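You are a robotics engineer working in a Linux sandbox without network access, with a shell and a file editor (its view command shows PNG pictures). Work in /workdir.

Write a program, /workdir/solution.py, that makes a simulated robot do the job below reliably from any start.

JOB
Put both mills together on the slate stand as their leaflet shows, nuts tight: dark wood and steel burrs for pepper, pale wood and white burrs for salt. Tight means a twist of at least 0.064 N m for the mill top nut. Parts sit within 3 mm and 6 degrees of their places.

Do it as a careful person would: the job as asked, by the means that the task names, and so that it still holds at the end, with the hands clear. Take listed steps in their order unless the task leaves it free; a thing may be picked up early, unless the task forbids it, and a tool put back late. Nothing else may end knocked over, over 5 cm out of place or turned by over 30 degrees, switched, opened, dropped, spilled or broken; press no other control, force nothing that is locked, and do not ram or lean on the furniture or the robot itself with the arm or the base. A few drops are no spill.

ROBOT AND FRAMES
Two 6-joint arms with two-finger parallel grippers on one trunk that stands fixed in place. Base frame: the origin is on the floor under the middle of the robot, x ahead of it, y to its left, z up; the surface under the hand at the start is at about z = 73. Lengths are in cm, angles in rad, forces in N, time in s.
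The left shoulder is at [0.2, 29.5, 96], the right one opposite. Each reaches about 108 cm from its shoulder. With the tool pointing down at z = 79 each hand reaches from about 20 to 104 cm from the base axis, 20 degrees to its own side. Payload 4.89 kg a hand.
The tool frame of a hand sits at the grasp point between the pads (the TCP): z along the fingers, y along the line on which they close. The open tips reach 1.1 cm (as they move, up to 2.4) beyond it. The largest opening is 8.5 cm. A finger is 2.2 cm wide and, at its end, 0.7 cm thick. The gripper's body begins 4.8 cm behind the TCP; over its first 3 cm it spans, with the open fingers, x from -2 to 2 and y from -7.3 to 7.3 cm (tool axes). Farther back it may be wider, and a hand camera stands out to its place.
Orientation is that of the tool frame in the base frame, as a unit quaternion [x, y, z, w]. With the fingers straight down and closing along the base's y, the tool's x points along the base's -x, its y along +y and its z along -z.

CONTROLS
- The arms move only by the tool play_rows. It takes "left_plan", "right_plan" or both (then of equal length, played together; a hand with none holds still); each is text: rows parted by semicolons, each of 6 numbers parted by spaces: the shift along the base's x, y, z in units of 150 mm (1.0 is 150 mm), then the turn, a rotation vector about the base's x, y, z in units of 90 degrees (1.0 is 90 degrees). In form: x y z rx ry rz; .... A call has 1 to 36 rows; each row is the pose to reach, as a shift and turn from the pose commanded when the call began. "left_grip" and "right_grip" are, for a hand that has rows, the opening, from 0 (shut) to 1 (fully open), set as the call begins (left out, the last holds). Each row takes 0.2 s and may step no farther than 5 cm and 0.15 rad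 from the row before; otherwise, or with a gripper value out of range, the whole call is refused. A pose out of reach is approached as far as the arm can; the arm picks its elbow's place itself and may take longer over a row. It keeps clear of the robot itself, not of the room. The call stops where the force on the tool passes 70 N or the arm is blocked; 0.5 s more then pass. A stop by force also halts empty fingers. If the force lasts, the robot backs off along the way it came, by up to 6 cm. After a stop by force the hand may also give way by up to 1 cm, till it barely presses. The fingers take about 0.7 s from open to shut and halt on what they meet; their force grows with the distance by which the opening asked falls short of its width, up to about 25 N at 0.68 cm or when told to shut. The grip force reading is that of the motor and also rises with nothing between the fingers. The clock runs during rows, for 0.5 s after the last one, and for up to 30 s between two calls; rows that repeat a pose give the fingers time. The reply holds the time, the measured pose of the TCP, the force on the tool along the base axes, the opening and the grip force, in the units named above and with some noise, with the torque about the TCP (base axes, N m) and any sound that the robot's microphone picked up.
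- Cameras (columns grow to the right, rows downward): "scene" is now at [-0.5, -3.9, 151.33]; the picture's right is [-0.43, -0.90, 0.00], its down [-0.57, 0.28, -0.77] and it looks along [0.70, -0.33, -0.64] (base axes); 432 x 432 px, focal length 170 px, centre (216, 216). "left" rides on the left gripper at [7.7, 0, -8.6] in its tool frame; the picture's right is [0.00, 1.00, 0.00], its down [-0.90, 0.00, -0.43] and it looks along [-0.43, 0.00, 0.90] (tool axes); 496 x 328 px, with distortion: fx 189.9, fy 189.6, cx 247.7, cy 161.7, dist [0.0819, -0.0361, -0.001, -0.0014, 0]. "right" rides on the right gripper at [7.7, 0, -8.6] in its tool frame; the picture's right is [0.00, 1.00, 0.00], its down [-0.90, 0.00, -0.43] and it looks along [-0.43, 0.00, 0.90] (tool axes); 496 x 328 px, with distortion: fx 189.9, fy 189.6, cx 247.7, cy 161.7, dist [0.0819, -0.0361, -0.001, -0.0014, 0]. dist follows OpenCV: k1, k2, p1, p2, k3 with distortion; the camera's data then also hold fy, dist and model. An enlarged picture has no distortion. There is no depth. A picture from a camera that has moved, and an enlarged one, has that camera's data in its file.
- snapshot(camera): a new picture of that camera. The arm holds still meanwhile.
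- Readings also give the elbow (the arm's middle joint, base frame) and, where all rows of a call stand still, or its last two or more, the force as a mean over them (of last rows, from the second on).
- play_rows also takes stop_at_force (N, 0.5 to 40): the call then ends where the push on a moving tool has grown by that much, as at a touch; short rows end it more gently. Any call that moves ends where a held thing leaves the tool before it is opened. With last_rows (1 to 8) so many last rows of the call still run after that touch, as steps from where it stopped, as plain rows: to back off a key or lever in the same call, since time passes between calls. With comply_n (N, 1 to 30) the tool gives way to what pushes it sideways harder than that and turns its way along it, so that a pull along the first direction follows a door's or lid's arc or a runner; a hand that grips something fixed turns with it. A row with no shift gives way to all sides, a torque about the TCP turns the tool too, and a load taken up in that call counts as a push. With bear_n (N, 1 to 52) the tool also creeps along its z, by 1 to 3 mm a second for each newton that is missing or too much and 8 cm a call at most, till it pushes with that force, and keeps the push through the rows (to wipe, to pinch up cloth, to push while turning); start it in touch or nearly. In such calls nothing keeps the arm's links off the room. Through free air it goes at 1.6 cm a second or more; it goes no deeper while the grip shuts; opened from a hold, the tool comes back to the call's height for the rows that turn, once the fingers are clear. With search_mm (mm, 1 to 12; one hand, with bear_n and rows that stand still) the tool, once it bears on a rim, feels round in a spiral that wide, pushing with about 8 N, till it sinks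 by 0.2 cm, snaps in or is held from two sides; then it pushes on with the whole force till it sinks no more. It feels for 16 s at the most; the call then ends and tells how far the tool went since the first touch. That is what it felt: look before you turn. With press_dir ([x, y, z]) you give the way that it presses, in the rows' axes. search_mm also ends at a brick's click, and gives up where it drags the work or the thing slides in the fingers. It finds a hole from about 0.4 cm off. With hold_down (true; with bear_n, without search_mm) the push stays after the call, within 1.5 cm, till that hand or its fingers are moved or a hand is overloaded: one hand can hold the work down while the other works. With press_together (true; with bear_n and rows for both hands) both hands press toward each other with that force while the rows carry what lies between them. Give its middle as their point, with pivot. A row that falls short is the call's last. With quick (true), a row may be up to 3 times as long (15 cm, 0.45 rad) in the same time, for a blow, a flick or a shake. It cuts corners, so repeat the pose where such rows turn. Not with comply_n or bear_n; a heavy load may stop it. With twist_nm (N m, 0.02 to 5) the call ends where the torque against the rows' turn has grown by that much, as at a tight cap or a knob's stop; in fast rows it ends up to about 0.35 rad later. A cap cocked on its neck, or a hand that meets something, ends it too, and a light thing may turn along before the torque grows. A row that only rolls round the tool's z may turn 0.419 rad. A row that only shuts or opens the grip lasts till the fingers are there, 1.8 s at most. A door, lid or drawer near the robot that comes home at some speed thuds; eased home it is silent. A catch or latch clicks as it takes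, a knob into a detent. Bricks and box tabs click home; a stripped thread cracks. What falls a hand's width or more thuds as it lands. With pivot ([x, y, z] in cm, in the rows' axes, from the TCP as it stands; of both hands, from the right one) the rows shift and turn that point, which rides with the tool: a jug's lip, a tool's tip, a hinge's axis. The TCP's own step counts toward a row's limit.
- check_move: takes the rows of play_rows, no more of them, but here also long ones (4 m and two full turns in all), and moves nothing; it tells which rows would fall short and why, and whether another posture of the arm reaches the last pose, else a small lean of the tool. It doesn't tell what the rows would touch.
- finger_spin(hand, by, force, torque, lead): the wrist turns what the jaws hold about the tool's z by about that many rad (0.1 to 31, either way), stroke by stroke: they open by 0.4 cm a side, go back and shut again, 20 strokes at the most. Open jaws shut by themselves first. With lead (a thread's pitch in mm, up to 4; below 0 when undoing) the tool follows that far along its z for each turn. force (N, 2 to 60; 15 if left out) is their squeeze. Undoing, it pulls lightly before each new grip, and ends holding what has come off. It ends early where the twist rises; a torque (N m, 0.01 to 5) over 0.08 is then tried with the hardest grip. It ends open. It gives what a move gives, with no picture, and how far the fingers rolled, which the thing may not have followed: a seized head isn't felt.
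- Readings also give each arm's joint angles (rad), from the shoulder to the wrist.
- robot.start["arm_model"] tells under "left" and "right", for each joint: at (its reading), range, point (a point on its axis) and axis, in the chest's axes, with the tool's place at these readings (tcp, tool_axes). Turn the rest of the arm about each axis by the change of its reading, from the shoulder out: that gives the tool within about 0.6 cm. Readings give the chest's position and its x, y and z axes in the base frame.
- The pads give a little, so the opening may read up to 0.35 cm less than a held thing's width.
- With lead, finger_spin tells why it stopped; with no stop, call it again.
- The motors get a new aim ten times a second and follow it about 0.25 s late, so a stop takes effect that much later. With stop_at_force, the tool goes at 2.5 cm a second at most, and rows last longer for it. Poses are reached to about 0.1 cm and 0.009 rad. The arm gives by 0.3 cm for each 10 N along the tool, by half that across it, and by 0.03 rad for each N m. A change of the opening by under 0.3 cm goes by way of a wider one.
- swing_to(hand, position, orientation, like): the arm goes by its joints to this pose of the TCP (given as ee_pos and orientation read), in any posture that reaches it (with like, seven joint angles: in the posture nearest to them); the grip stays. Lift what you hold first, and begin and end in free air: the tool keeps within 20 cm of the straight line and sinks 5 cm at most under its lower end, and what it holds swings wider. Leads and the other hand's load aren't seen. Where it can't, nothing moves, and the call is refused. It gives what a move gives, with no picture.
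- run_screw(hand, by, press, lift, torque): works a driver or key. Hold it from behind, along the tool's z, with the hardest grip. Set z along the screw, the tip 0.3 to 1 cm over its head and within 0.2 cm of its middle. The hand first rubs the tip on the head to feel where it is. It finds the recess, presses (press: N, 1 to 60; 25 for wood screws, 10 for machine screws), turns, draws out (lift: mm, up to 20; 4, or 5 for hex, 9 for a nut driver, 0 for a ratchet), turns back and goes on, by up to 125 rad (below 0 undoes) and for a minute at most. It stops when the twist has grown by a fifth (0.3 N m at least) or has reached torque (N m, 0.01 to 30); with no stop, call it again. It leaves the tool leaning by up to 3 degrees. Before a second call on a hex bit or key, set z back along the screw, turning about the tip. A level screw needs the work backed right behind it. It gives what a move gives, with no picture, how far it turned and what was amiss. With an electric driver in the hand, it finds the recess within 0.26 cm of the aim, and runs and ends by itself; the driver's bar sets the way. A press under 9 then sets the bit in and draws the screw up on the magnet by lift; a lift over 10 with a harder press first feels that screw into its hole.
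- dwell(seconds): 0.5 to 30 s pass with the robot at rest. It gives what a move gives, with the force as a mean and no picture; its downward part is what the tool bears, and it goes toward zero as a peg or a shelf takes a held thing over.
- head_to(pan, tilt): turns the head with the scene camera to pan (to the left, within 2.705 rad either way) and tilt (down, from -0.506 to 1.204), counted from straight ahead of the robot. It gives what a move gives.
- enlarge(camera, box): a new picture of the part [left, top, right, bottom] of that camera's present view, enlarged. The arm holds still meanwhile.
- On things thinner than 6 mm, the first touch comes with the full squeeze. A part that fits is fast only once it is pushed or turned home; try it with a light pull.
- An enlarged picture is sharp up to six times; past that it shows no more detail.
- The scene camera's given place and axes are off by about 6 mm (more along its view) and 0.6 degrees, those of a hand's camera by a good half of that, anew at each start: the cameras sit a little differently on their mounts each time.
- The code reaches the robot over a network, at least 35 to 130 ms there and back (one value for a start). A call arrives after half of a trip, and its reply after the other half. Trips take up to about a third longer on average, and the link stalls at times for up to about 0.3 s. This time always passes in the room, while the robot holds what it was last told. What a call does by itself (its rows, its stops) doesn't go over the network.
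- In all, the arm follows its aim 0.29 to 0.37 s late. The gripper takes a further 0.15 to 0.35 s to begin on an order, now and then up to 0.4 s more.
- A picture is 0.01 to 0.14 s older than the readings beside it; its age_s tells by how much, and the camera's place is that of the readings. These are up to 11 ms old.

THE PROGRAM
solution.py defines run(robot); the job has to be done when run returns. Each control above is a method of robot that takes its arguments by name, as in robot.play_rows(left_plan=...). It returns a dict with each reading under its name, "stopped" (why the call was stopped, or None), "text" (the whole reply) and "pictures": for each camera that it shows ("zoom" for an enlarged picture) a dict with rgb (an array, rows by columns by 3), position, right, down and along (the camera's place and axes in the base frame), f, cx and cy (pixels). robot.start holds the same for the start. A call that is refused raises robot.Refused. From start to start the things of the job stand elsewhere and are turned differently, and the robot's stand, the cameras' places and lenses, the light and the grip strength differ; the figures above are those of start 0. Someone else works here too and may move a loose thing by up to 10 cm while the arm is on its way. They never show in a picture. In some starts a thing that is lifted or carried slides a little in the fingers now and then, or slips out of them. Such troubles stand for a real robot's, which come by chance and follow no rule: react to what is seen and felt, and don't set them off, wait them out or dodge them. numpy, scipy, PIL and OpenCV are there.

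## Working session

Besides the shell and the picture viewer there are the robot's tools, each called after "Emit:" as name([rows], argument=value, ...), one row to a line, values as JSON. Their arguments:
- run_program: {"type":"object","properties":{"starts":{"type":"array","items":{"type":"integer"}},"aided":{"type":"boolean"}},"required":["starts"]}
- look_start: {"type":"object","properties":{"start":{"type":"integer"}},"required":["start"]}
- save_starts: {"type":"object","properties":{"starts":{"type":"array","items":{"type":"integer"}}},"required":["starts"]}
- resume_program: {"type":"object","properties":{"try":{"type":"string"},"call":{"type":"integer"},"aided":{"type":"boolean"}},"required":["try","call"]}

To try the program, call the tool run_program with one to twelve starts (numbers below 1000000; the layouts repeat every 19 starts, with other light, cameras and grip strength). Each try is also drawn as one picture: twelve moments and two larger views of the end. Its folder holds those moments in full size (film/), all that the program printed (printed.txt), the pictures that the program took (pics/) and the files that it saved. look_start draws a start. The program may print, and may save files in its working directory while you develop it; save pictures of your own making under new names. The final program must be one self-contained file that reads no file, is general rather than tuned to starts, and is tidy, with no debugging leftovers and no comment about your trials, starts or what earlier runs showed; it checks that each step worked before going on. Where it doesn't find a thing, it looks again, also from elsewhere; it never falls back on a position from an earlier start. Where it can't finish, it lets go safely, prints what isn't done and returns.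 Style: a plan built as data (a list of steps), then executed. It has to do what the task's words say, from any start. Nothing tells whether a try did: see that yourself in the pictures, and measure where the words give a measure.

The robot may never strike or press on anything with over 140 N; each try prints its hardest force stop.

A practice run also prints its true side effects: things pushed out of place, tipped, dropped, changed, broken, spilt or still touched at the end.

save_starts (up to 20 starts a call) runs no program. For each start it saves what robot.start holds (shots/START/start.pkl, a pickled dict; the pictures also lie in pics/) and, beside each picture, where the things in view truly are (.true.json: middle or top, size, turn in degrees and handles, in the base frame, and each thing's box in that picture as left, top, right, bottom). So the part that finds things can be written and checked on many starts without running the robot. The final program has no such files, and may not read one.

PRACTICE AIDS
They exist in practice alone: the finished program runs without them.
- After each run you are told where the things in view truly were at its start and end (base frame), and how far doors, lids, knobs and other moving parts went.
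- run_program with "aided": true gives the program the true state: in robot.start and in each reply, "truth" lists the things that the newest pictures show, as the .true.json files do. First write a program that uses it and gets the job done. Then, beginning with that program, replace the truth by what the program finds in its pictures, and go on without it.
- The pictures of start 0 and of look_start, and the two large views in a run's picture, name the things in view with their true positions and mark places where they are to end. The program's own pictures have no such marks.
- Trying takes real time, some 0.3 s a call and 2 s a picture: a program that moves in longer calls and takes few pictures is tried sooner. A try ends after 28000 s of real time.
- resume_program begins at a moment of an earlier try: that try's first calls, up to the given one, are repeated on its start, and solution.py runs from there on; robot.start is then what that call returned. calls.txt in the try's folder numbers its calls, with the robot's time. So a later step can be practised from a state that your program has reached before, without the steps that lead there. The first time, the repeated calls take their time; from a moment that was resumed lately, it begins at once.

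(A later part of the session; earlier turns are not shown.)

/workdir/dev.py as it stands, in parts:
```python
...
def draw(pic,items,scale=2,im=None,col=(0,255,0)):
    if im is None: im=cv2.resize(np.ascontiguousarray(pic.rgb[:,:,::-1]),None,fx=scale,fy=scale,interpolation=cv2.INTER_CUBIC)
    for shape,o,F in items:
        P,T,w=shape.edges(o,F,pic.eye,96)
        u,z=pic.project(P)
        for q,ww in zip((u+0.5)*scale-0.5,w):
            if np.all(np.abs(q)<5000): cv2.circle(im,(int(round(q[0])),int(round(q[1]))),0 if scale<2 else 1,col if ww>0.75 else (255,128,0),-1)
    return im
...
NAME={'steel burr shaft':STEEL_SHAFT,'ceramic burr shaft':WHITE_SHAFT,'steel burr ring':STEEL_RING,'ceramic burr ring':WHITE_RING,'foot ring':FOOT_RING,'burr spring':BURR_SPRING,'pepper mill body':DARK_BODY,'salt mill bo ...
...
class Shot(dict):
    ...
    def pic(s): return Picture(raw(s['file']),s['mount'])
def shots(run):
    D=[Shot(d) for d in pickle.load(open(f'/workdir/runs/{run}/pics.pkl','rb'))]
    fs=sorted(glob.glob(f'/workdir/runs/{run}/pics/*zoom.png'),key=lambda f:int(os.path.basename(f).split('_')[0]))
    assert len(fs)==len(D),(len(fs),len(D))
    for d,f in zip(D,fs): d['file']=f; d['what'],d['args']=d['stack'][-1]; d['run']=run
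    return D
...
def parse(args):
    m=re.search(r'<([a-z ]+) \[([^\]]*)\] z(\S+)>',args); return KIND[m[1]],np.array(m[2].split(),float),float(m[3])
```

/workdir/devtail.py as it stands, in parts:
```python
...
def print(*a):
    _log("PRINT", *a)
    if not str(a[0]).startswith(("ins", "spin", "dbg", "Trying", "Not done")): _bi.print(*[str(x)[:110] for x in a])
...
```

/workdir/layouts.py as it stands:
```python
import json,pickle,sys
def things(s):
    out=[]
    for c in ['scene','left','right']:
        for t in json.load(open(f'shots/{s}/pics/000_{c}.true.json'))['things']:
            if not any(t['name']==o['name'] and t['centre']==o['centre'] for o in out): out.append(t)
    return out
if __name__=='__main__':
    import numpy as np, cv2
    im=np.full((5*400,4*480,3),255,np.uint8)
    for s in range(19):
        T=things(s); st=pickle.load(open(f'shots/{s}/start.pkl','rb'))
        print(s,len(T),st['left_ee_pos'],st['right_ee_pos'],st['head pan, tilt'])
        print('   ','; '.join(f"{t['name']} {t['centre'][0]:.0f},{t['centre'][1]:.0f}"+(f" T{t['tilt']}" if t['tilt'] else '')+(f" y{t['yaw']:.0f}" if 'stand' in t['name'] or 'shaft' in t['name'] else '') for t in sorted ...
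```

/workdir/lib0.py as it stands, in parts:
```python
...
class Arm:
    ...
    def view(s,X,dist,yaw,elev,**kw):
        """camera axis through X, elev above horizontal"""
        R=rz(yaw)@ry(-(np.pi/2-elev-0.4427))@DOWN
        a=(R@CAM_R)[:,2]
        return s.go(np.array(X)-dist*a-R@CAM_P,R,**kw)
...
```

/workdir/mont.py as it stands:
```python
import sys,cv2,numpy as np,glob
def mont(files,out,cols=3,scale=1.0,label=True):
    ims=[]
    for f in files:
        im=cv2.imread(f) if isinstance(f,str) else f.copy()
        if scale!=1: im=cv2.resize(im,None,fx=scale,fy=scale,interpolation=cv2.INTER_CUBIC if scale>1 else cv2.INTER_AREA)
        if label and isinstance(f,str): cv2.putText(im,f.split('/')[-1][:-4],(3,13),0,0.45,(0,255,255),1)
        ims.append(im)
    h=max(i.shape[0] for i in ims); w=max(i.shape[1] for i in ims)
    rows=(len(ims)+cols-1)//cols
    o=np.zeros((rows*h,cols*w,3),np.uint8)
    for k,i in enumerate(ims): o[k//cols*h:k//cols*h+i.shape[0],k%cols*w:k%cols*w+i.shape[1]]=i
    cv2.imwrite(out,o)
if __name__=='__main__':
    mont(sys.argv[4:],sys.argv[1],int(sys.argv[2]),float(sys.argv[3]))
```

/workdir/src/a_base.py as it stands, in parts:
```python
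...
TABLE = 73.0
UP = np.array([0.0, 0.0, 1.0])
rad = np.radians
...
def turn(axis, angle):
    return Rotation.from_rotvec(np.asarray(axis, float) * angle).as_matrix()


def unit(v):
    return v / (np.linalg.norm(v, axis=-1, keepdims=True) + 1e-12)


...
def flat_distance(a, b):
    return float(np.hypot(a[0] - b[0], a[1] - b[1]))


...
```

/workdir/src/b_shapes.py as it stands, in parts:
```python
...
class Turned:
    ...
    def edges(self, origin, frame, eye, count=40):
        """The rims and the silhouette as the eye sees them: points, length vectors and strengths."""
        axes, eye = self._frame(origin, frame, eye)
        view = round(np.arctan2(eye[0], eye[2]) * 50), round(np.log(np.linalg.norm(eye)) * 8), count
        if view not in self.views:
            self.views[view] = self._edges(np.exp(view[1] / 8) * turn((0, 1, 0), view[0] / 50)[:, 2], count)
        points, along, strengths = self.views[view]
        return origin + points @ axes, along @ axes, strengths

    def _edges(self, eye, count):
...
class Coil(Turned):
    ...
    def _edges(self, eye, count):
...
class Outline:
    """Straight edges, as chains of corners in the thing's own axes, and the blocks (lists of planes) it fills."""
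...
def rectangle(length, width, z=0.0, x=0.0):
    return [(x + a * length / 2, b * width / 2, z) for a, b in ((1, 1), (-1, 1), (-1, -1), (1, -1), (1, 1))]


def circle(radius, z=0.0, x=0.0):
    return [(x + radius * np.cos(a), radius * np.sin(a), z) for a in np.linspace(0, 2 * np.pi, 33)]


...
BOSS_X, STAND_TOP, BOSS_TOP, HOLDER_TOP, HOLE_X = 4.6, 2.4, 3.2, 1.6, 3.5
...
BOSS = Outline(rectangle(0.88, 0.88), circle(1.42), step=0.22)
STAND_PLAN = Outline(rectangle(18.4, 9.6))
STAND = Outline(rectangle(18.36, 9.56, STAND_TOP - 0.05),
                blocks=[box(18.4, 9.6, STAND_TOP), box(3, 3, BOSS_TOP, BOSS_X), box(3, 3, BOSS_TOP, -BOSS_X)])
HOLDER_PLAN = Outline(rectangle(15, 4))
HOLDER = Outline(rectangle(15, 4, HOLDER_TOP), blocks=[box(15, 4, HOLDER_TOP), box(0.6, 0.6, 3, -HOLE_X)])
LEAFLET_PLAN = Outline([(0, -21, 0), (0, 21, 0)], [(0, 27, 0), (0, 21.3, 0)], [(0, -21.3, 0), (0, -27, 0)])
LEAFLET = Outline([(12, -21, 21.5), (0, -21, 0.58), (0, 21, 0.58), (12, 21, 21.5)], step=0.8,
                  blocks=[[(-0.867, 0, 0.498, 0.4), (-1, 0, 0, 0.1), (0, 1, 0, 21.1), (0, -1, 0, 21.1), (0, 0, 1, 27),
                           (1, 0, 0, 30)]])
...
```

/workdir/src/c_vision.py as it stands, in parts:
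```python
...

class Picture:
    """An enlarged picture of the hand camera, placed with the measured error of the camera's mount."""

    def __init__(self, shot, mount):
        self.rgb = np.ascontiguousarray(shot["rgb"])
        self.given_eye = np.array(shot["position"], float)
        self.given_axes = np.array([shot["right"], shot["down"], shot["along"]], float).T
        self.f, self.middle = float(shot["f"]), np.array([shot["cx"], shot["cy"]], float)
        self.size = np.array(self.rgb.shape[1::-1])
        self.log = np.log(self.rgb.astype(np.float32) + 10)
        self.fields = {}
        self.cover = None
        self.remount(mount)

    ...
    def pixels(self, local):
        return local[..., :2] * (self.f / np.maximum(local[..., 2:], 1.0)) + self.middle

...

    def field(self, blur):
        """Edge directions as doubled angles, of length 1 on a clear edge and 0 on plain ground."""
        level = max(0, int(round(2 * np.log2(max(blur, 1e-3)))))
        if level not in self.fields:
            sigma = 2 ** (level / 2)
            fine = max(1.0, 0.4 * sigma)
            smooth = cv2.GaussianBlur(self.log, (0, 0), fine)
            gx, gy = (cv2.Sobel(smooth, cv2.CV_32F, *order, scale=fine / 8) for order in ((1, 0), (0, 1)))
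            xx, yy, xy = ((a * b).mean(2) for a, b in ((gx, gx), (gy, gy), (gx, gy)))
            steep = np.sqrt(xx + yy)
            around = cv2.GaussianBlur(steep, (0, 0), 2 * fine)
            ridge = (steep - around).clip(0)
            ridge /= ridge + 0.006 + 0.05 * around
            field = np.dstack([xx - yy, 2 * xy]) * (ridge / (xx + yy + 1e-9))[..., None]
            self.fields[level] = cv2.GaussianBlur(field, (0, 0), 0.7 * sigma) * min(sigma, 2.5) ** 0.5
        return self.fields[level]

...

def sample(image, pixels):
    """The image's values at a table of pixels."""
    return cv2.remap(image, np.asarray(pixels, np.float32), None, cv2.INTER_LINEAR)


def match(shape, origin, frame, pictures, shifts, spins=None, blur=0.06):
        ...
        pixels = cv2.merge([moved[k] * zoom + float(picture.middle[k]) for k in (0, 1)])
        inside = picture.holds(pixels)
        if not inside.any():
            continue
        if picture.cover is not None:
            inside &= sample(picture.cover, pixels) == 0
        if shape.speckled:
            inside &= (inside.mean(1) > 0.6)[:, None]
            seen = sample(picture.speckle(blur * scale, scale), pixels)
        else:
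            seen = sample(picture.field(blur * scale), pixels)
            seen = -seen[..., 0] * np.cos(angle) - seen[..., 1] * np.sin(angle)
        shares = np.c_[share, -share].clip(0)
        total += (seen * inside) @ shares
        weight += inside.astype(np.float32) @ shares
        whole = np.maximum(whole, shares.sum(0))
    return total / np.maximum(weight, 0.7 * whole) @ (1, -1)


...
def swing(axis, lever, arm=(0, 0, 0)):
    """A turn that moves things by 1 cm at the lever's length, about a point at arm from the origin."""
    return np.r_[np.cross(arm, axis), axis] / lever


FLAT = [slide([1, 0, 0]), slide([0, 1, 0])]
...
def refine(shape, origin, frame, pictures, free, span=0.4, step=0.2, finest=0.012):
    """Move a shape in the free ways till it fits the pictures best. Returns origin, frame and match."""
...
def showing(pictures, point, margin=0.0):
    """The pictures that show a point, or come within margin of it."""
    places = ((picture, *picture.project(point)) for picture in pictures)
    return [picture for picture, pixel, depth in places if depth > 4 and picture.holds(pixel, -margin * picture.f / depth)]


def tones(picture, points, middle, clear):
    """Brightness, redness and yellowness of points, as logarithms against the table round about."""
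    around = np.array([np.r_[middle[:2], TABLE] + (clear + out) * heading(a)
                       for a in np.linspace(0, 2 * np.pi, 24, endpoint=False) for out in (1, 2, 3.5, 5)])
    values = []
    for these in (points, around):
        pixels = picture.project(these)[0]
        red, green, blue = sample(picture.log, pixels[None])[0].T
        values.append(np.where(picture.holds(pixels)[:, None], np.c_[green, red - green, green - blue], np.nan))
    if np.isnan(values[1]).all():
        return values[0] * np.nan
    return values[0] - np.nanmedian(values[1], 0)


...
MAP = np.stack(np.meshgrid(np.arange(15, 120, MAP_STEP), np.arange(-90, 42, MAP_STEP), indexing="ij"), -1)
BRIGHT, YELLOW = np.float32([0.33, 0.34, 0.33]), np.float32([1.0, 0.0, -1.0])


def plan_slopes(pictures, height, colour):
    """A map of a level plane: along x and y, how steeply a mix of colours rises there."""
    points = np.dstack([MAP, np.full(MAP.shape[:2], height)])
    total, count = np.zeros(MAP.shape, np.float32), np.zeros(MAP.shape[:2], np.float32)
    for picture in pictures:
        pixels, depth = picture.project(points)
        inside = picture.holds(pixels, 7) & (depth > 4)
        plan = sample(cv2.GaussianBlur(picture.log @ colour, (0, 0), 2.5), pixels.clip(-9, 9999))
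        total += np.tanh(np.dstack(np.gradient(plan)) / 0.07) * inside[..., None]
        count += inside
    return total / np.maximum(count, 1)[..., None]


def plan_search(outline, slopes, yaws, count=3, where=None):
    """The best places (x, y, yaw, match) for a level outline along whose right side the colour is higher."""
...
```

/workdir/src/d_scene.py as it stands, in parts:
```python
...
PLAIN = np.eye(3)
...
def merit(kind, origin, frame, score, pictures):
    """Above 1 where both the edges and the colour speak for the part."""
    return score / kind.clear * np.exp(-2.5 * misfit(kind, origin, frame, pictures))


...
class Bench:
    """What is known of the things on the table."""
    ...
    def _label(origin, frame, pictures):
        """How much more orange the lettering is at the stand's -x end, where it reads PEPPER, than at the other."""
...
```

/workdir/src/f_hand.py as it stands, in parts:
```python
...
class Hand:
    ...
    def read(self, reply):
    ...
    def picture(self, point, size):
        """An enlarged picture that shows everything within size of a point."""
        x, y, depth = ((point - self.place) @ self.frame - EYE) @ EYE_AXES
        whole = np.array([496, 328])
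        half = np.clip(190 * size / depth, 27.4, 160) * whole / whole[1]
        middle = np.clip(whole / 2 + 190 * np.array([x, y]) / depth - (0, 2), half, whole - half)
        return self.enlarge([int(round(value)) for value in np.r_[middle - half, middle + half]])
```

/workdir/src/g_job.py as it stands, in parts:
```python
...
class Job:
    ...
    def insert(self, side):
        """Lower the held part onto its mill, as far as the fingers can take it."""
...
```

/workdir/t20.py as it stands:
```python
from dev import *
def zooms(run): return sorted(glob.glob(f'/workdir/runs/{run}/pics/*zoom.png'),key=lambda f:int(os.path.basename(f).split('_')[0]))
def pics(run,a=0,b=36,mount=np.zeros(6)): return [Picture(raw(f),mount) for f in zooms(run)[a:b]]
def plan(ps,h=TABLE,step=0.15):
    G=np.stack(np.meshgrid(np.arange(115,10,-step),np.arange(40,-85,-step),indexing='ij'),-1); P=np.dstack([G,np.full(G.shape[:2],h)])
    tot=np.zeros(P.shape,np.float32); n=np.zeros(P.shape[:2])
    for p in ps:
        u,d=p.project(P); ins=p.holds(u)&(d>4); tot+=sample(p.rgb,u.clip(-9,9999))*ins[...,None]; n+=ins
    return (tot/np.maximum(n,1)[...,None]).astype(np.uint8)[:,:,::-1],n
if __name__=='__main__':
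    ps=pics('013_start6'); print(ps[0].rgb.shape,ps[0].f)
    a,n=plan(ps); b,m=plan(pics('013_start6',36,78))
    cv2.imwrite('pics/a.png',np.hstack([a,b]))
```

View /workdir/pics/a.png

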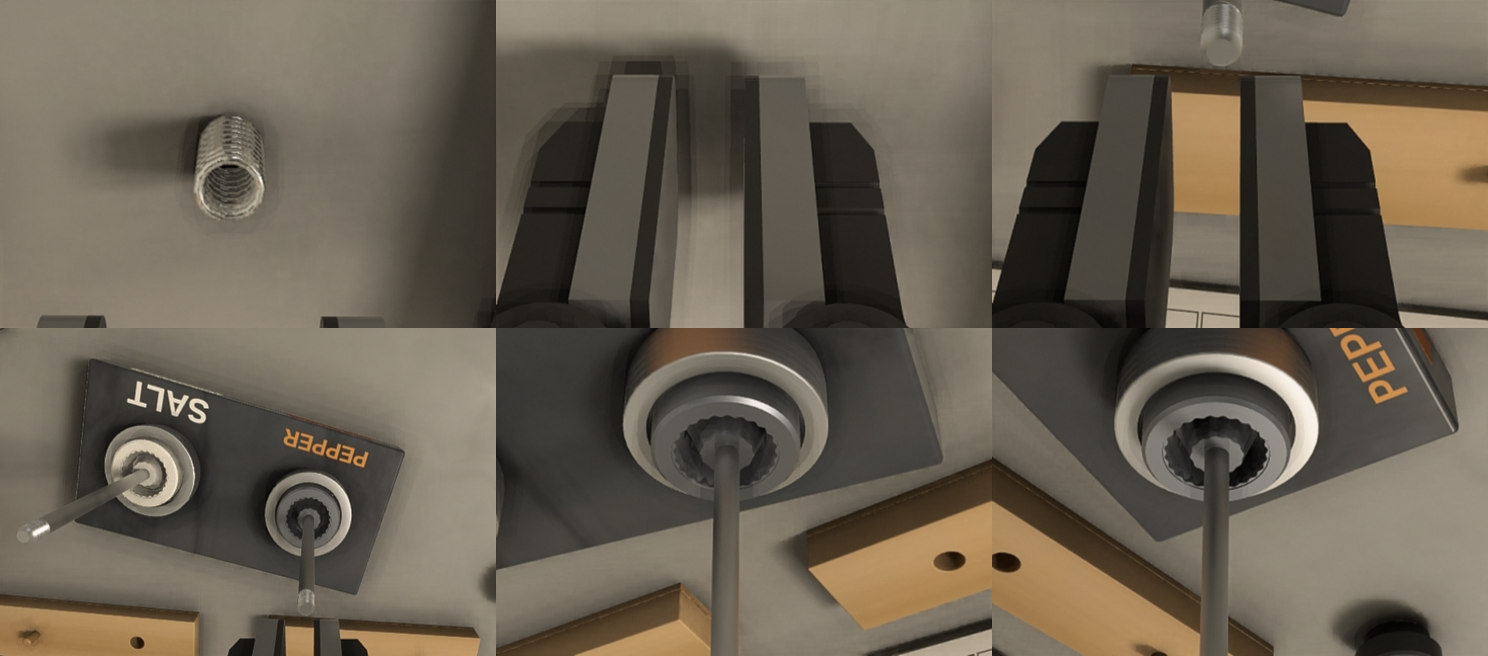

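```bash
cd /workdir && grep -h "finger_spin\|ins top nut\|fit.*nut" runs/012_start5/log.txt runs/012_start2/log.txt | cut -c1-260; grep -h "right_grip" runs/012_start5/log.txt runs/012_start2/log.txt runs/013_start6/log.txt | sed 's/.*right_grip.: \([0-9.]*\)}.* w \([0-9.]*\) gf \([-0-9.]*\).*/\1 \2 \3/' | awk '{printf "%.2f %.2f %.1f\n",$1*8.5,$2,$3}' | sort -n | awk '{k=$1; a[k]=a[k]" "$2"/"$3} END{for(k in a) print k, a[k]}' | sort -n | cut -c1-170 | head -50; cat > /tmp/q.py <<'EOF'
import sys; sys.path.insert(0,'/workdir')
from dev import *
ims=[]
for run in ('012_start2','012_start5','013_start6'):
  D=shots(run); out=[]
  for d in D:
    if d.what=='take':
        try: kind,mid,z=parse(d.args)
        except Exception as e: continue
        if z<0.99: continue
        p=d.pic(); o=mid-UP*kind.shape.height/2
        o2,F,s=refine(kind.shape,o,PLAIN,[p],FLAT,0.45,0.15,0.015)
        T=[t['centre'] for t in d.truth if NAME.get(t['name']) is kind]
        if not T: continue
        t=min(T,key=lambda t:flat_distance(t,mid))
        el=np.degrees(np.arcsin(unit(p.eye-mid)[2]))
        out.append(f'{kind.name[:11]} el{el:.0f} ex{(mid-t)[:2].round(2)} one{(o2-t)[:2].round(2)} s{s:.2f} m{merit(kind,o2,F,s,[p]):.1f}')
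        if d.call==782: ims.append(draw(p,[(kind.shape,o2,F)],1))
  print(run); print('\n'.join(out))
cv2.imwrite('/workdir/pics/a.png',np.hstack(ims))
EOF
OMP_NUM_THREADS=1 python /tmp/q.py
```

```text
[651 t1290]  fit  -1 top nut
[669 t1329] PRINT ins top nut -1 rise 0.0 left 0.65 True [ 5. -0.]
[670 t1395]     finger_spin {'hand': 'right', 'by': 25, 'force': 25, 'torque': 0.1, 'lead': 1.0} [57.05, -16.64, 91.25] w 3.04 gf 0.0 f [0.5, -0.7, -0.2] m [-0.02, -0.01, 0.0]  {'fingers rolled': 18.151, 'strokes': 7}
[671 t1460]     finger_spin {'hand': 'right', 'by': 25, 'force': 25, 'torque': 0.1, 'lead': 1.0} [57.18, -16.71, 91.14] w 3.04 gf 0.0 f [0.3, -0.4, 0.2] m [-0.01, 0.0, 0.02]  {'fingers rolled': 15.708, 'strokes': 6}
[672 t1497]     finger_spin {'hand': 'right', 'by': 25, 'force': 25, 'torque': 0.1, 'lead': 1.0} [57.23, -16.85, 91.11] w 3.02 gf 0.0 f [1.0, 0.4, 0.6] m [-0.01, 0.01, -0.03] the twist at the wrist rose to the torque asked for {'fingers rolled': 4.014, 'stroke
[678 t1509]  fit  1 top nut
[702 t1552] PRINT ins top nut 1 rise 0.0 left 0.64 True [ 5. -0.]
[703 t1620]     finger_spin {'hand': 'right', 'by': 25, 'force': 25, 'torque': 0.1, 'lead': 1.0} [56.78, -25.66, 91.13] w 2.91 gf 0.0 f [0.0, 0.5, 0.1] m [0.05, 0.0, 0.02]  {'fingers rolled': 18.326, 'strokes': 7}
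[704 t1685]     finger_spin {'hand': 'right', 'by': 25, 'force': 25, 'torque': 0.1, 'lead': 1.0} [56.81, -25.75, 90.91] w 2.91 gf 0.0 f [-0.4, -0.4, -0.2] m [0.03, -0.03, -0.01]  {'fingers rolled': 15.708, 'strokes': 6}
[705 t1721]     finger_spin {'hand': 'right', 'by': 25, 'force': 25, 'torque': 0.1, 'lead': 1.0} [56.81, -25.76, 90.88] w 2.97 gf 0.1 f [0.1, 0.4, 0.3] m [-0.02, -0.01, -0.02] the twist at the wrist rose to the torque asked for {'fingers rolled': 3.683, 'strok
[984 t2009]  fit  -1 top nut
[1005 t2050] PRINT ins top nut -1 rise 0.0 left 0.65 True [5. 0.]
[1006 t2116]     finger_spin {'hand': 'right', 'by': 25, 'force': 25, 'torque': 0.1, 'lead': 1.0} [71.32, -20.82, 91.23] w 3.09 gf 0.0 f [0.3, 0.2, -0.9] m [-0.02, -0.03, 0.0]  {'fingers rolled': 18.326, 'strokes': 7}
[1007 t2181]     finger_spin {'hand': 'right', 'by': 25, 'force': 25, 'torque': 0.1, 'lead': 1.0} [71.31, -20.91, 91.1] w 2.98 gf 0.0 f [-0.5, 1.0, -0.3] m [0.01, 0.02, 0.0]  {'fingers rolled': 15.708, 'strokes': 6}
[1008 t2217]     finger_spin {'hand': 'right', 'by': 25, 'force': 25, 'torque': 0.1, 'lead': 1.0} [71.35, -20.98, 91.09] w 3.08 gf 0.1 f [-0.6, -0.8, 0.5] m [0.03, 0.03, 0.0] the twist at the wrist rose to the torque asked for {'fingers rolled': 3.63, 'strokes
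[1015 t2230]  fit  1 top nut
[1088 t2318] PRINT Could not fit the top nut of the salt mill: the top nut could not be fitted.
[1088 t2318] PRINT Not done: fit the top nut of the salt mill; take the hand away
0.00  0.59/20.5 0.60/34.6 0.61/20.3 0.61/39.5 0.62/34.7 0.62/40.3
0.75  0.78/0.0 1.10/15.0 1.13/18.3 1.13/21.2 1.16/13.4
1.25  1.91/21.8 1.96/32.5 1.98/32.7 1.99/29.1
1.79  1.79/0.0
1.80  1.77/0.0 1.79/0.0 1.80/0.1 1.81/0.0 1.81/0.0 1.81/0.1 1.84/0.0
1.81  1.79/0.1 1.80/0.1
1.82  1.81/0.0 1.82/0.1
1.99  1.99/0.0
2.30  2.29/0.0
2.33  2.32/0.0 2.34/0.0
2.35  2.30/0.1 2.32/0.1 2.34/0.0 2.34/0.0 2.34/0.1 2.37/0.1 2.38/0.1 2.39/0.1 2.41/0.1 2.42/0.0
2.36  2.42/0.0
2.44  2.45/0.1
2.50  3.17/22.1 3.19/22.2 3.21/28.4 3.22/25.2
2.90  3.50/21.2 3.54/25.5 3.56/25.3 3.57/21.1 3.57/21.7 3.60/21.8
3.15  3.15/0.1 3.17/0.0 3.20/0.1 3.20/0.1
3.16  3.20/0.2
3.50  3.52/0.1
3.52  3.53/0.0
3.54  3.52/0.1
3.57  3.60/0.0
3.61  3.62/0.1
4.07  4.70/22.0 4.74/22.0 4.75/21.1 4.75/24.5 4.76/24.4 4.78/24.0
4.15  4.79/24.9 4.80/24.4 4.82/21.6 4.84/21.4
4.17  4.15/0.0
4.22  4.21/0.0
4.28  4.27/0.1
4.30  4.89/25.1 4.92/21.7 4.95/21.3 4.96/22.1 4.98/21.6 5.00/21.9 5.03/32.2
4.37  4.41/0.1
4.39  4.39/0.1
4.40  4.39/0.0 4.42/0.0 4.45/0.1 4.46/0.0
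4.41  4.46/0.0
4.42  4.40/0.1
4.70  4.68/0.2
4.74  4.82/0.0
4.76  4.78/0.0
4.77  4.74/0.0 4.81/0.1
4.80  4.74/0.0 4.78/0.0 4.78/0.0 4.79/0.0 4.81/0.0 4.82/0.1 4.84/0.0
5.23  5.26/0.0
5.33  5.33/0.1
5.48  5.46/0.0
5.94  6.02/0.0
5.95  5.96/0.0 5.96/0.1
5.96  5.97/0.0
5.97  5.94/0.1 5.96/0.1 5.97/0.0 5.97/0.1 5.99/0.0 6.03/0.0
6.00  6.06/0.0
6.02  6.10/0.0
6.04  6.08/0.1 6.11/0.0
6.05  6.06/0.1 6.09/0.0 6.09/0.0 6.10/0.0
6.09  6.04/0.0
012_start2
foot ring el65 ex[-0.02  0.05] one[-0.04  0.03] s0.63 m2.1
foot ring el65 ex[-0.04  0.06] one[-0.04  0.06] s0.62 m2.1
steel burr  el68 ex[-0.02  0.03] one[0.02 0.05] s0.41 m2.0
white burr  el68 ex[0.   0.04] one[0.02 0.04] s0.44 m2.2
steel burr  el65 ex[-0.05 -0.03] one[-0.01  0.05] s0.40 m1.3
white burr  el62 ex[-0.01  0.02] one[-0.03 -0.02] s0.53 m1.8
spring el66 ex[-0.07  0.07] one[ 0.01 -0.01] s0.80 m1.9
spring el43 ex[0.04 0.02] one[-0.05  0.1 ] s0.86 m2.1
dark body el68 ex[-0.02  0.07] one[-0.06  0.09] s0.50 m2.0
pale body el59 ex[-0.02  0.08] one[-0.    0.04] s0.45 m1.8
top bearing el66 ex[-0.12 -0.01] one[-0.12  0.01] s0.57 m1.9
top bearing el66 ex[-0.06  0.01] one[-0.06  0.01] s0.56 m1.9
dark head el65 ex[-0.09  0.07] one[-0.07  0.07] s0.56 m2.1
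pale head el35 ex[ 0.03 -0.02] one[0.01 0.04] s0.45 m1.7
top nut el66 ex[  4.83 -14.44] one[  4.77 -14.44] s0.55 m2.0
top nut el66 ex[-0.04 -0.01] one[-0.04 -0.01] s0.56 m2.1
012_start5
foot ring el65 ex[0.03 0.03] one[ 0.01 -0.01] s0.62 m2.1
foot ring el65 ex[-0.01  0.06] one[-0.05  0.02] s0.61 m2.0
foot ring el47 ex[-0.04 -0.08] one[-0.06 -0.06] s0.60 m2.0
steel burr  el68 ex[ 0.05 -0.05] one[ 0.05 -0.05] s0.41 m2.0
white burr  el68 ex[-0.02 -0.05] one[ 0.04 -0.07] s0.44 m2.2
steel burr  el65 ex[-0.03 -0.05] one[-0.03 -0.03] s0.45 m1.5
white burr  el65 ex[-0.05 -0.01] one[-0.03 -0.01] s0.54 m1.8
spring el65 ex[-0.05 -0.06] one[-0.13 -0.04] s0.81 m1.9
spring el65 ex[ 0.02 -0.03] one[-0.09 -0.03] s0.69 m1.6
dark body el68 ex[0.   0.01] one[-0.04 -0.01] s0.51 m2.0
pale body el77 ex[-0.07  0.07] one[-0.09  0.03] s0.47 m1.9
pale body el77 ex[-0.05  0.02] one[-0.07 -0.04] s0.47 m1.9
top bearing el66 ex[-0.09 -0.03] one[-0.07 -0.03] s0.58 m1.9
top bearing el63 ex[-0.01 -0.06] one[-0.03 -0.06] s0.55 m1.8
dark head el64 ex[-0.01 -0.03] one[-0.01 -0.01] s0.54 m2.0
pale head el79 ex[-0.07  0.  ] one[-0.05 -0.04] s0.55 m2.0
top nut el66 ex[-0.05 -0.06] one[-0.07 -0.06] s0.57 m2.1
top nut el65 ex[-0.04 -0.03] one[-0.06 -0.03] s0.56 m2.1
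013_start6
foot ring el68 ex[ 0.04 -0.06] one[ 0.  -0.1] s0.59 m2.0
foot ring el87 ex[ 0.01 -0.03] one[-0.01 -0.12] s0.67 m2.2
steel burr  el67 ex[ 0.02 -0.08] one[ 0.  -0.1] s0.48 m2.4
white burr  el67 ex[ 0.   -0.06] one[ 0.   -0.08] s0.42 m2.1
steel burr  el66 ex[-0.14 -0.03] one[-0.08 -0.05] s0.46 m1.5
white burr  el82 ex[-0.06  0.02] one[-0.08 -0.07] s0.62 m2.1
spring el70 ex[-0.05 -0.14] one[-0.12 -0.18] s0.76 m1.8
spring el88 ex[-0.07 -0.18] one[-0.09 -0.14] s0.72 m0.4
spring el88 ex[-0.09 -0.18] one[-0.09 -0.14] s0.77 m0.5
spring el83 ex[-0.11 -0.18] one[-0.11 -0.14] s0.76 m0.4
spring el88 ex[-0.09 -0.18] one[-0.09 -0.16] s0.75 m0.4
spring el88 ex[-0.09 -0.16] one[-0.11 -0.14] s0.74 m0.5
```

```bash
cd /workdir && cp -r src /tmp/src_013 && python - <<'EOF'
p='src/c_vision.py'; s=open(p).read()
s=s.replace('''class Picture:
    """An enl''','''LOG = np.log(np.arange(256, dtype=np.float32) + 10)


def level_of(blur):
    """The step, in half octaves, of a blur in pixels, and by how much an image so blurred can be thinned."""
    level = max(0, int(round(2 * np.log2(max(blur, 1e-3)))))
    return level, 2 ** max((level - 1) // 2, 0)


class Picture:
    """An enl''')
s=s.replace("        self.log = np.log(self.rgb.astype(np.float32) + 10)\n","")
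a=s.index("    def field(self, blur):"); b=s.index("def sample(")
s=s[:a]+'''    def field(self, pixels, blur):
        """Edge directions as doubled angles, of length 1 on a clear edge and 0 on plain ground."""
        level, thin = level_of(blur)
        if level not in self.fields:
            sigma = 2 ** (level / 2)
            fine = max(1.0, 0.4 * sigma)
            smooth = cv2.GaussianBlur(cv2.LUT(self.rgb, LOG), (0, 0), fine)
            gx, gy = (cv2.Sobel(smooth, cv2.CV_32F, *order, scale=fine / 8) for order in ((1, 0), (0, 1)))
            xx, yy, xy = ((a * b) @ BRIGHT for a, b in ((gx, gx), (gy, gy), (gx, gy)))
            steep = np.sqrt(xx + yy)
            around = cv2.GaussianBlur(steep, (0, 0), 2 * fine)
            ridge = (steep - around).clip(0)
            ridge /= ridge + 0.006 + 0.05 * around
            field = np.dstack([xx - yy, 2 * xy]) * (ridge / (xx + yy + 1e-9))[..., None]
            field = cv2.GaussianBlur(field, (0, 0), 0.7 * sigma)[::thin, ::thin] * min(sigma, 2.5) ** 0.5
            self.fields[level] = np.int16(field * 8000)
        return sample(self.fields[level], pixels / thin) / np.float32(8000)

    def speckle(self, pixels, blur, scale):
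        """From 0 on plain ground and on single edges to 1 on patches of detail as fine as a spring's wire."""
        scale, (level, thin) = 2 ** (round(3 * np.log2(scale)) / 3), level_of(blur)
        if (scale, "sharp") not in self.fields:
            grey, fine = cv2.LUT(self.rgb, LOG) @ BRIGHT, max(0.6, 0.02 * scale)
            detail = (cv2.GaussianBlur(grey, (0, 0), fine) - cv2.GaussianBlur(grey, (0, 0), 2.2 * fine)) ** 2
            detail = cv2.GaussianBlur(detail, (0, 0), 1.4 * fine)
            noise = np.clip(12 * float(np.median(detail[::4, ::4])), 0.024 ** 2, 0.04 ** 2)
            detail = np.uint8(255 * detail / (detail + noise))
            for operation, radius in ((cv2.MORPH_CLOSE, 0.16), (cv2.MORPH_OPEN, 0.36)):
                disc = cv2.getStructuringElement(cv2.MORPH_ELLIPSE, (2 * round(radius * scale) + 1,) * 2)
                detail = cv2.morphologyEx(detail, operation, disc)
            self.fields[scale, "sharp"] = detail
        if (scale, level) not in self.fields:
            blurred = cv2.GaussianBlur(self.fields[scale, "sharp"], (0, 0), 0.7 * 2 ** (level / 2))
            self.fields[scale, level] = blurred[::thin, ::thin].copy()
        return sample(self.fields[scale, level], pixels / thin) / np.float32(255)


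'''+s[b:]
s=s.replace("seen = sample(picture.speckle(blur * scale, scale), pixels)","seen = picture.speckle(pixels, blur * scale, scale)")
s=s.replace("seen = sample(picture.field(blur * scale), pixels)","seen = picture.field(pixels, blur * scale)")
s=s.replace("red, green, blue = sample(picture.log, pixels[None])[0].T","red, green, blue = LOG[sample(picture.rgb, pixels[None])[0].T]")
s=s.replace("cv2.GaussianBlur(picture.log @ colour,","cv2.GaussianBlur(cv2.LUT(picture.rgb, LOG) @ colour,")
s=s.replace("BRIGHT, YELLOW = np.float32([0.33, 0.34, 0.33]), np.float32([1.0, 0.0, -1.0])\n","")
s=s.replace("LOG = np.log(np.arange(256, dtype=np.float32) + 10)\n","LOG = np.log(np.arange(256, dtype=np.float32) + 10)\nBRIGHT, YELLOW = np.float32([0.33, 0.34, 0.33]), np.float32([1.0, 0.0, -1.0])\n")
open(p,'w').write(s)

p='src/b_shapes.py'; s=open(p).read()
s=s.replace("STAND_PLAN = Outline(rectangle(18.4, 9.6))","STAND_PLAN = Outline(rectangle(18.4, 9.6), *(circle(1.5, 0, x)[::-1] for x in (-BOSS_X, BOSS_X)))")
s=s.replace('''STAND = Outline(rectangle(18.36, 9.56, STAND_TOP - 0.05),
''','''STAND = Outline(rectangle(18.36, 9.56, STAND_TOP - 0.05),
''')
s=s.replace("HOLDER_PLAN =","BARE_STAND = Outline(rectangle(18.36, 9.56, STAND_TOP - 0.05), *(circle(1.45, BOSS_TOP, x) for x in (-BOSS_X, BOSS_X)))\nHOLDER_PLAN =")
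s=s.replace("            self.views[view] = self._edges(np.exp(view[1] / 8) * turn((0, 1, 0), view[0] / 50)[:, 2], count)",
"            eye = np.exp(view[1] / 8) * turn((0, 1, 0), view[0] / 50)[:, 2]\n            self.views[view] = [np.float32(values) for values in self._edges(eye, count)]")
open(p,'w').write(s)
EOF
cat > t21.py <<'EOF'
from t20 import *
from layouts import things
sets=[(st,f'013_start{st}',0,36) for st in (6,7,18,0,1,3,4,9,11,13,15,16)]+[(6,'013_start6',36,78),(7,'013_start7',36,78),(18,'013_start18',36,78),(2,'012_start2',0,36),(5,'012_start5',0,36),(8,'010_start8',0,24),(10,'010_start10',0,24)]
for st,run,a,b in sets[int(sys.argv[1])::2]:
    ps=pics(run,a,b); out=[]; t=time.time()
    T=[ (t['centre'],t['yaw']) for t in things(st) if 'stand' in t['name']][0]
    seeds = plan_search(STAND_PLAN, plan_slopes(ps, TABLE + STAND_TOP, BRIGHT), rad(np.arange(0, 180, 3)), 5,MAP[...,0]>36)
    for x,y,yaw,s in seeds:
        near = showing(ps, np.array([x, y, TABLE]), 10)
        origin, frame, score = refine(BARE_STAND, np.array([x, y, TABLE]), turn(UP, yaw), near, FLAT + [swing(UP, 8)],(2.1, 2.1, 0.6), 0.3, 0.03)
        lab=max(Bench._label(origin,f,near) for f in (frame,frame@turn(UP,np.pi)))
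        out.append(f'd{flat_distance((x,y),T[0]):.1f}>{flat_distance(origin,T[0]):.1f} s{s:.2f} {score:.2f} l{lab:.2f}')
    slopes = plan_slopes(ps, TABLE, BRIGHT)
    seeds = plan_search(LEAFLET_PLAN, slopes, rad(np.arange(-15, 15.1, 1)),3,MAP[...,0]>50)
    fits = [refine(LEAFLET, np.array([x, y, TABLE]), turn(UP, yaw), ps, FLAT + [swing(UP, 20)], 0.6, 0.3, 0.05) for x, y, yaw, _ in seeds]
    print(st,a,round(time.time()-t),' | '.join(out[:4]),' L ',' '.join(f'{o[0]:.1f},{o[1]:.1f} {s[3]:.2f} {c:.2f};' for (o,f,c),s in zip(fits,seeds)))
EOF
export OMP_NUM_THREADS=1; (python t21.py 0 > /tmp/a.txt 2>&1 &  python t21.py 1 > /tmp/b.txt 2>&1; wait); cat /tmp/a.txt /tmp/b.txt
```

```text
6 0 11 d0.9>0.5 s0.40 0.39 l0.63 | d5.7>7.0 s0.37 0.12 l0.50 | d23.3>25.5 s0.36 0.17 l0.06 | d3.3>0.6 s0.36 0.25 l0.62  L  82.6,-28.2 0.75 0.43; 82.8,-26.9 0.68 0.31; 82.4,-32.7 0.64 0.27;
18 0 11 d0.4>0.2 s0.44 0.45 l0.69 | d10.7>8.9 s0.44 0.20 l0.54 | d41.2>43.8 s0.42 0.15 l0.03 | d17.0>18.0 s0.42 0.16 l-0.01  L  76.3,-30.0 0.75 0.54; 99.5,22.3 0.65 0.41; 76.4,-26.6 0.65 0.35;
1 0 10 d0.5>0.3 s0.42 0.47 l0.72 | d48.8>46.4 s0.42 0.13 l0.00 | d14.9>14.8 s0.38 0.18 l0.18 | d6.9>6.6 s0.38 0.11 l0.06  L  83.2,-25.5 0.80 0.62; 83.4,-21.3 0.67 0.46; 83.0,-28.1 0.66 0.48;
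4 0 11 d0.6>0.4 s0.64 0.45 l0.71 | d5.9>6.2 s0.40 0.16 l0.50 | d6.5>6.6 s0.39 0.15 l0.05 | d25.1>24.7 s0.37 0.20 l-0.02  L  91.4,-18.6 0.79 0.73; 91.5,-15.5 0.67 0.40; 91.4,-22.9 0.66 0.39;
11 0 10 d0.3>0.5 s0.61 0.43 l0.72 | d55.4>58.4 s0.44 0.15 l0.01 | d58.4>59.5 s0.43 0.16 l0.00 | d65.1>63.2 s0.41 0.16 l0.00  L  76.1,-27.8 0.80 0.57; 76.2,-25.7 0.71 0.39; 76.0,-30.5 0.65 0.37;
15 0 11 d0.8>0.4 s0.54 0.34 l0.65 | d36.8>36.3 s0.38 0.13 l0.00 | d19.7>21.0 s0.36 0.12 l0.03 | d5.9>5.9 s0.35 0.11 l0.09  L  78.5,-29.9 0.80 0.50; 78.3,-26.4 0.75 0.29; 78.5,-32.6 0.68 0.29;
6 36 11 d0.6>0.4 s0.56 0.35 l0.68 | d29.1>28.4 s0.38 0.14 l0.03 | d5.9>5.9 s0.33 0.13 l0.48 | d3.8>1.3 s0.33 0.26 l0.67  L  82.5,-27.8 0.51 0.43; 104.9,9.0 0.43 0.17; 101.4,-37.1 0.43 0.27;
18 36 12 d2.2>0.2 s0.42 0.36 l0.69 | d11.1>11.2 s0.41 0.17 l0.01 | d6.2>6.4 s0.39 0.15 l0.16 | d1.6>0.7 s0.36 0.12 l0.04  L  99.3,2.2 0.63 0.14; 99.2,6.4 0.58 0.11; 99.2,8.4 0.55 0.10;
5 0 12 d0.5>0.5 s0.54 0.42 l0.66 | d16.1>17.2 s0.46 0.20 l0.00 | d17.6>19.9 s0.45 0.23 l0.00 | d15.5>16.4 s0.39 0.15 l0.02  L  77.7,-22.9 0.77 0.52; 77.7,-19.8 0.64 0.33; 77.7,-26.0 0.64 0.36;
10 0 9 d0.1>0.2 s0.60 0.34 l0.70 | d17.4>18.6 s0.42 0.11 l0.02 | d6.9>6.3 s0.41 0.14 l0.17 | d6.4>6.3 s0.34 0.14 l0.06  L  75.9,-28.4 0.78 0.50; 75.9,-26.5 0.69 0.39; 75.8,-31.4 0.66 0.36;
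7 0 12 d2.1>0.4 s0.42 0.35 l0.69 | d47.1>47.3 s0.40 0.15 l0.01 | d6.5>7.7 s0.38 0.14 l-0.12 | d52.6>54.0 s0.38 0.13 l0.01  L  77.9,-34.3 0.80 0.44; 77.9,-32.4 0.69 0.32; 78.2,-37.5 0.65 0.25;
0 0 12 d0.2>0.4 s0.49 0.36 l0.69 | d6.4>6.5 s0.38 0.13 l0.11 | d6.4>6.5 s0.38 0.11 l0.06 | d7.8>5.9 s0.35 0.10 l0.11  L  82.4,-18.9 0.81 0.49; 82.3,-16.3 0.67 0.27; 82.3,-21.2 0.65 0.27;
3 0 11 d0.4>0.4 s0.50 0.26 l0.66 | d23.7>21.3 s0.39 0.08 l-0.02 | d15.7>15.3 s0.39 0.10 l0.05 | d13.8>13.0 s0.38 0.07 l-0.03  L  86.7,-28.1 0.81 0.45; 86.9,-25.9 0.68 0.36; 86.6,-31.0 0.67 0.36;
9 0 11 d0.5>0.1 s0.66 0.53 l0.68 | d26.4>24.9 s0.43 0.13 l0.02 | d35.5>36.9 s0.42 0.28 l0.06 | d27.1>26.9 s0.40 0.20 l-0.02  L  83.9,-32.1 0.80 0.73; 83.8,-30.2 0.68 0.55; 83.9,-34.7 0.66 0.51;
13 0 11 d0.6>0.6 s0.56 0.45 l0.70 | d39.7>40.7 s0.53 0.17 l0.51 | d45.4>45.9 s0.45 0.18 l0.01 | d6.9>6.8 s0.43 0.11 l0.06  L  76.9,-29.4 0.76 0.62; 77.1,-26.0 0.62 0.39; 76.7,-33.5 0.58 0.39;
16 0 10 d0.4>0.2 s0.48 0.42 l0.72 | d36.1>37.5 s0.41 0.20 l0.06 | d43.7>42.5 s0.40 0.14 l-0.02 | d54.8>58.6 s0.38 0.15 l0.01  L  77.7,-41.6 0.73 0.50; 77.5,-38.6 0.68 0.32; 77.2,-33.8 0.60 0.28;
7 36 11 d0.3>0.4 s0.62 0.38 l0.70 | d6.9>3.3 s0.37 0.19 l0.59 | d7.4>4.5 s0.35 0.16 l0.07 | d5.3>4.4 s0.35 0.07 l0.05  L  98.9,1.8 0.56 0.17; 112.1,-32.5 0.54 0.12; 98.6,5.5 0.51 0.14;
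2 0 11 d0.7>0.5 s0.70 0.36 l0.69 | d6.4>6.2 s0.41 0.15 l0.05 | d15.9>16.3 s0.39 0.11 l0.00 | d35.3>35.6 s0.37 0.13 l0.26  L  87.4,-22.6 0.81 0.68; 87.2,-20.6 0.69 0.45; 87.6,-26.9 0.67 0.35;
8 0 9 d0.6>0.3 s0.62 0.27 l0.69 | d26.7>26.0 s0.42 0.16 l0.01 | d12.6>13.0 s0.41 0.11 l0.01 | d38.0>41.2 s0.40 0.07 l0.01  L  82.9,-36.5 0.82 0.43; 82.7,-34.4 0.68 0.33; 83.0,-40.1 0.67 0.30;
```

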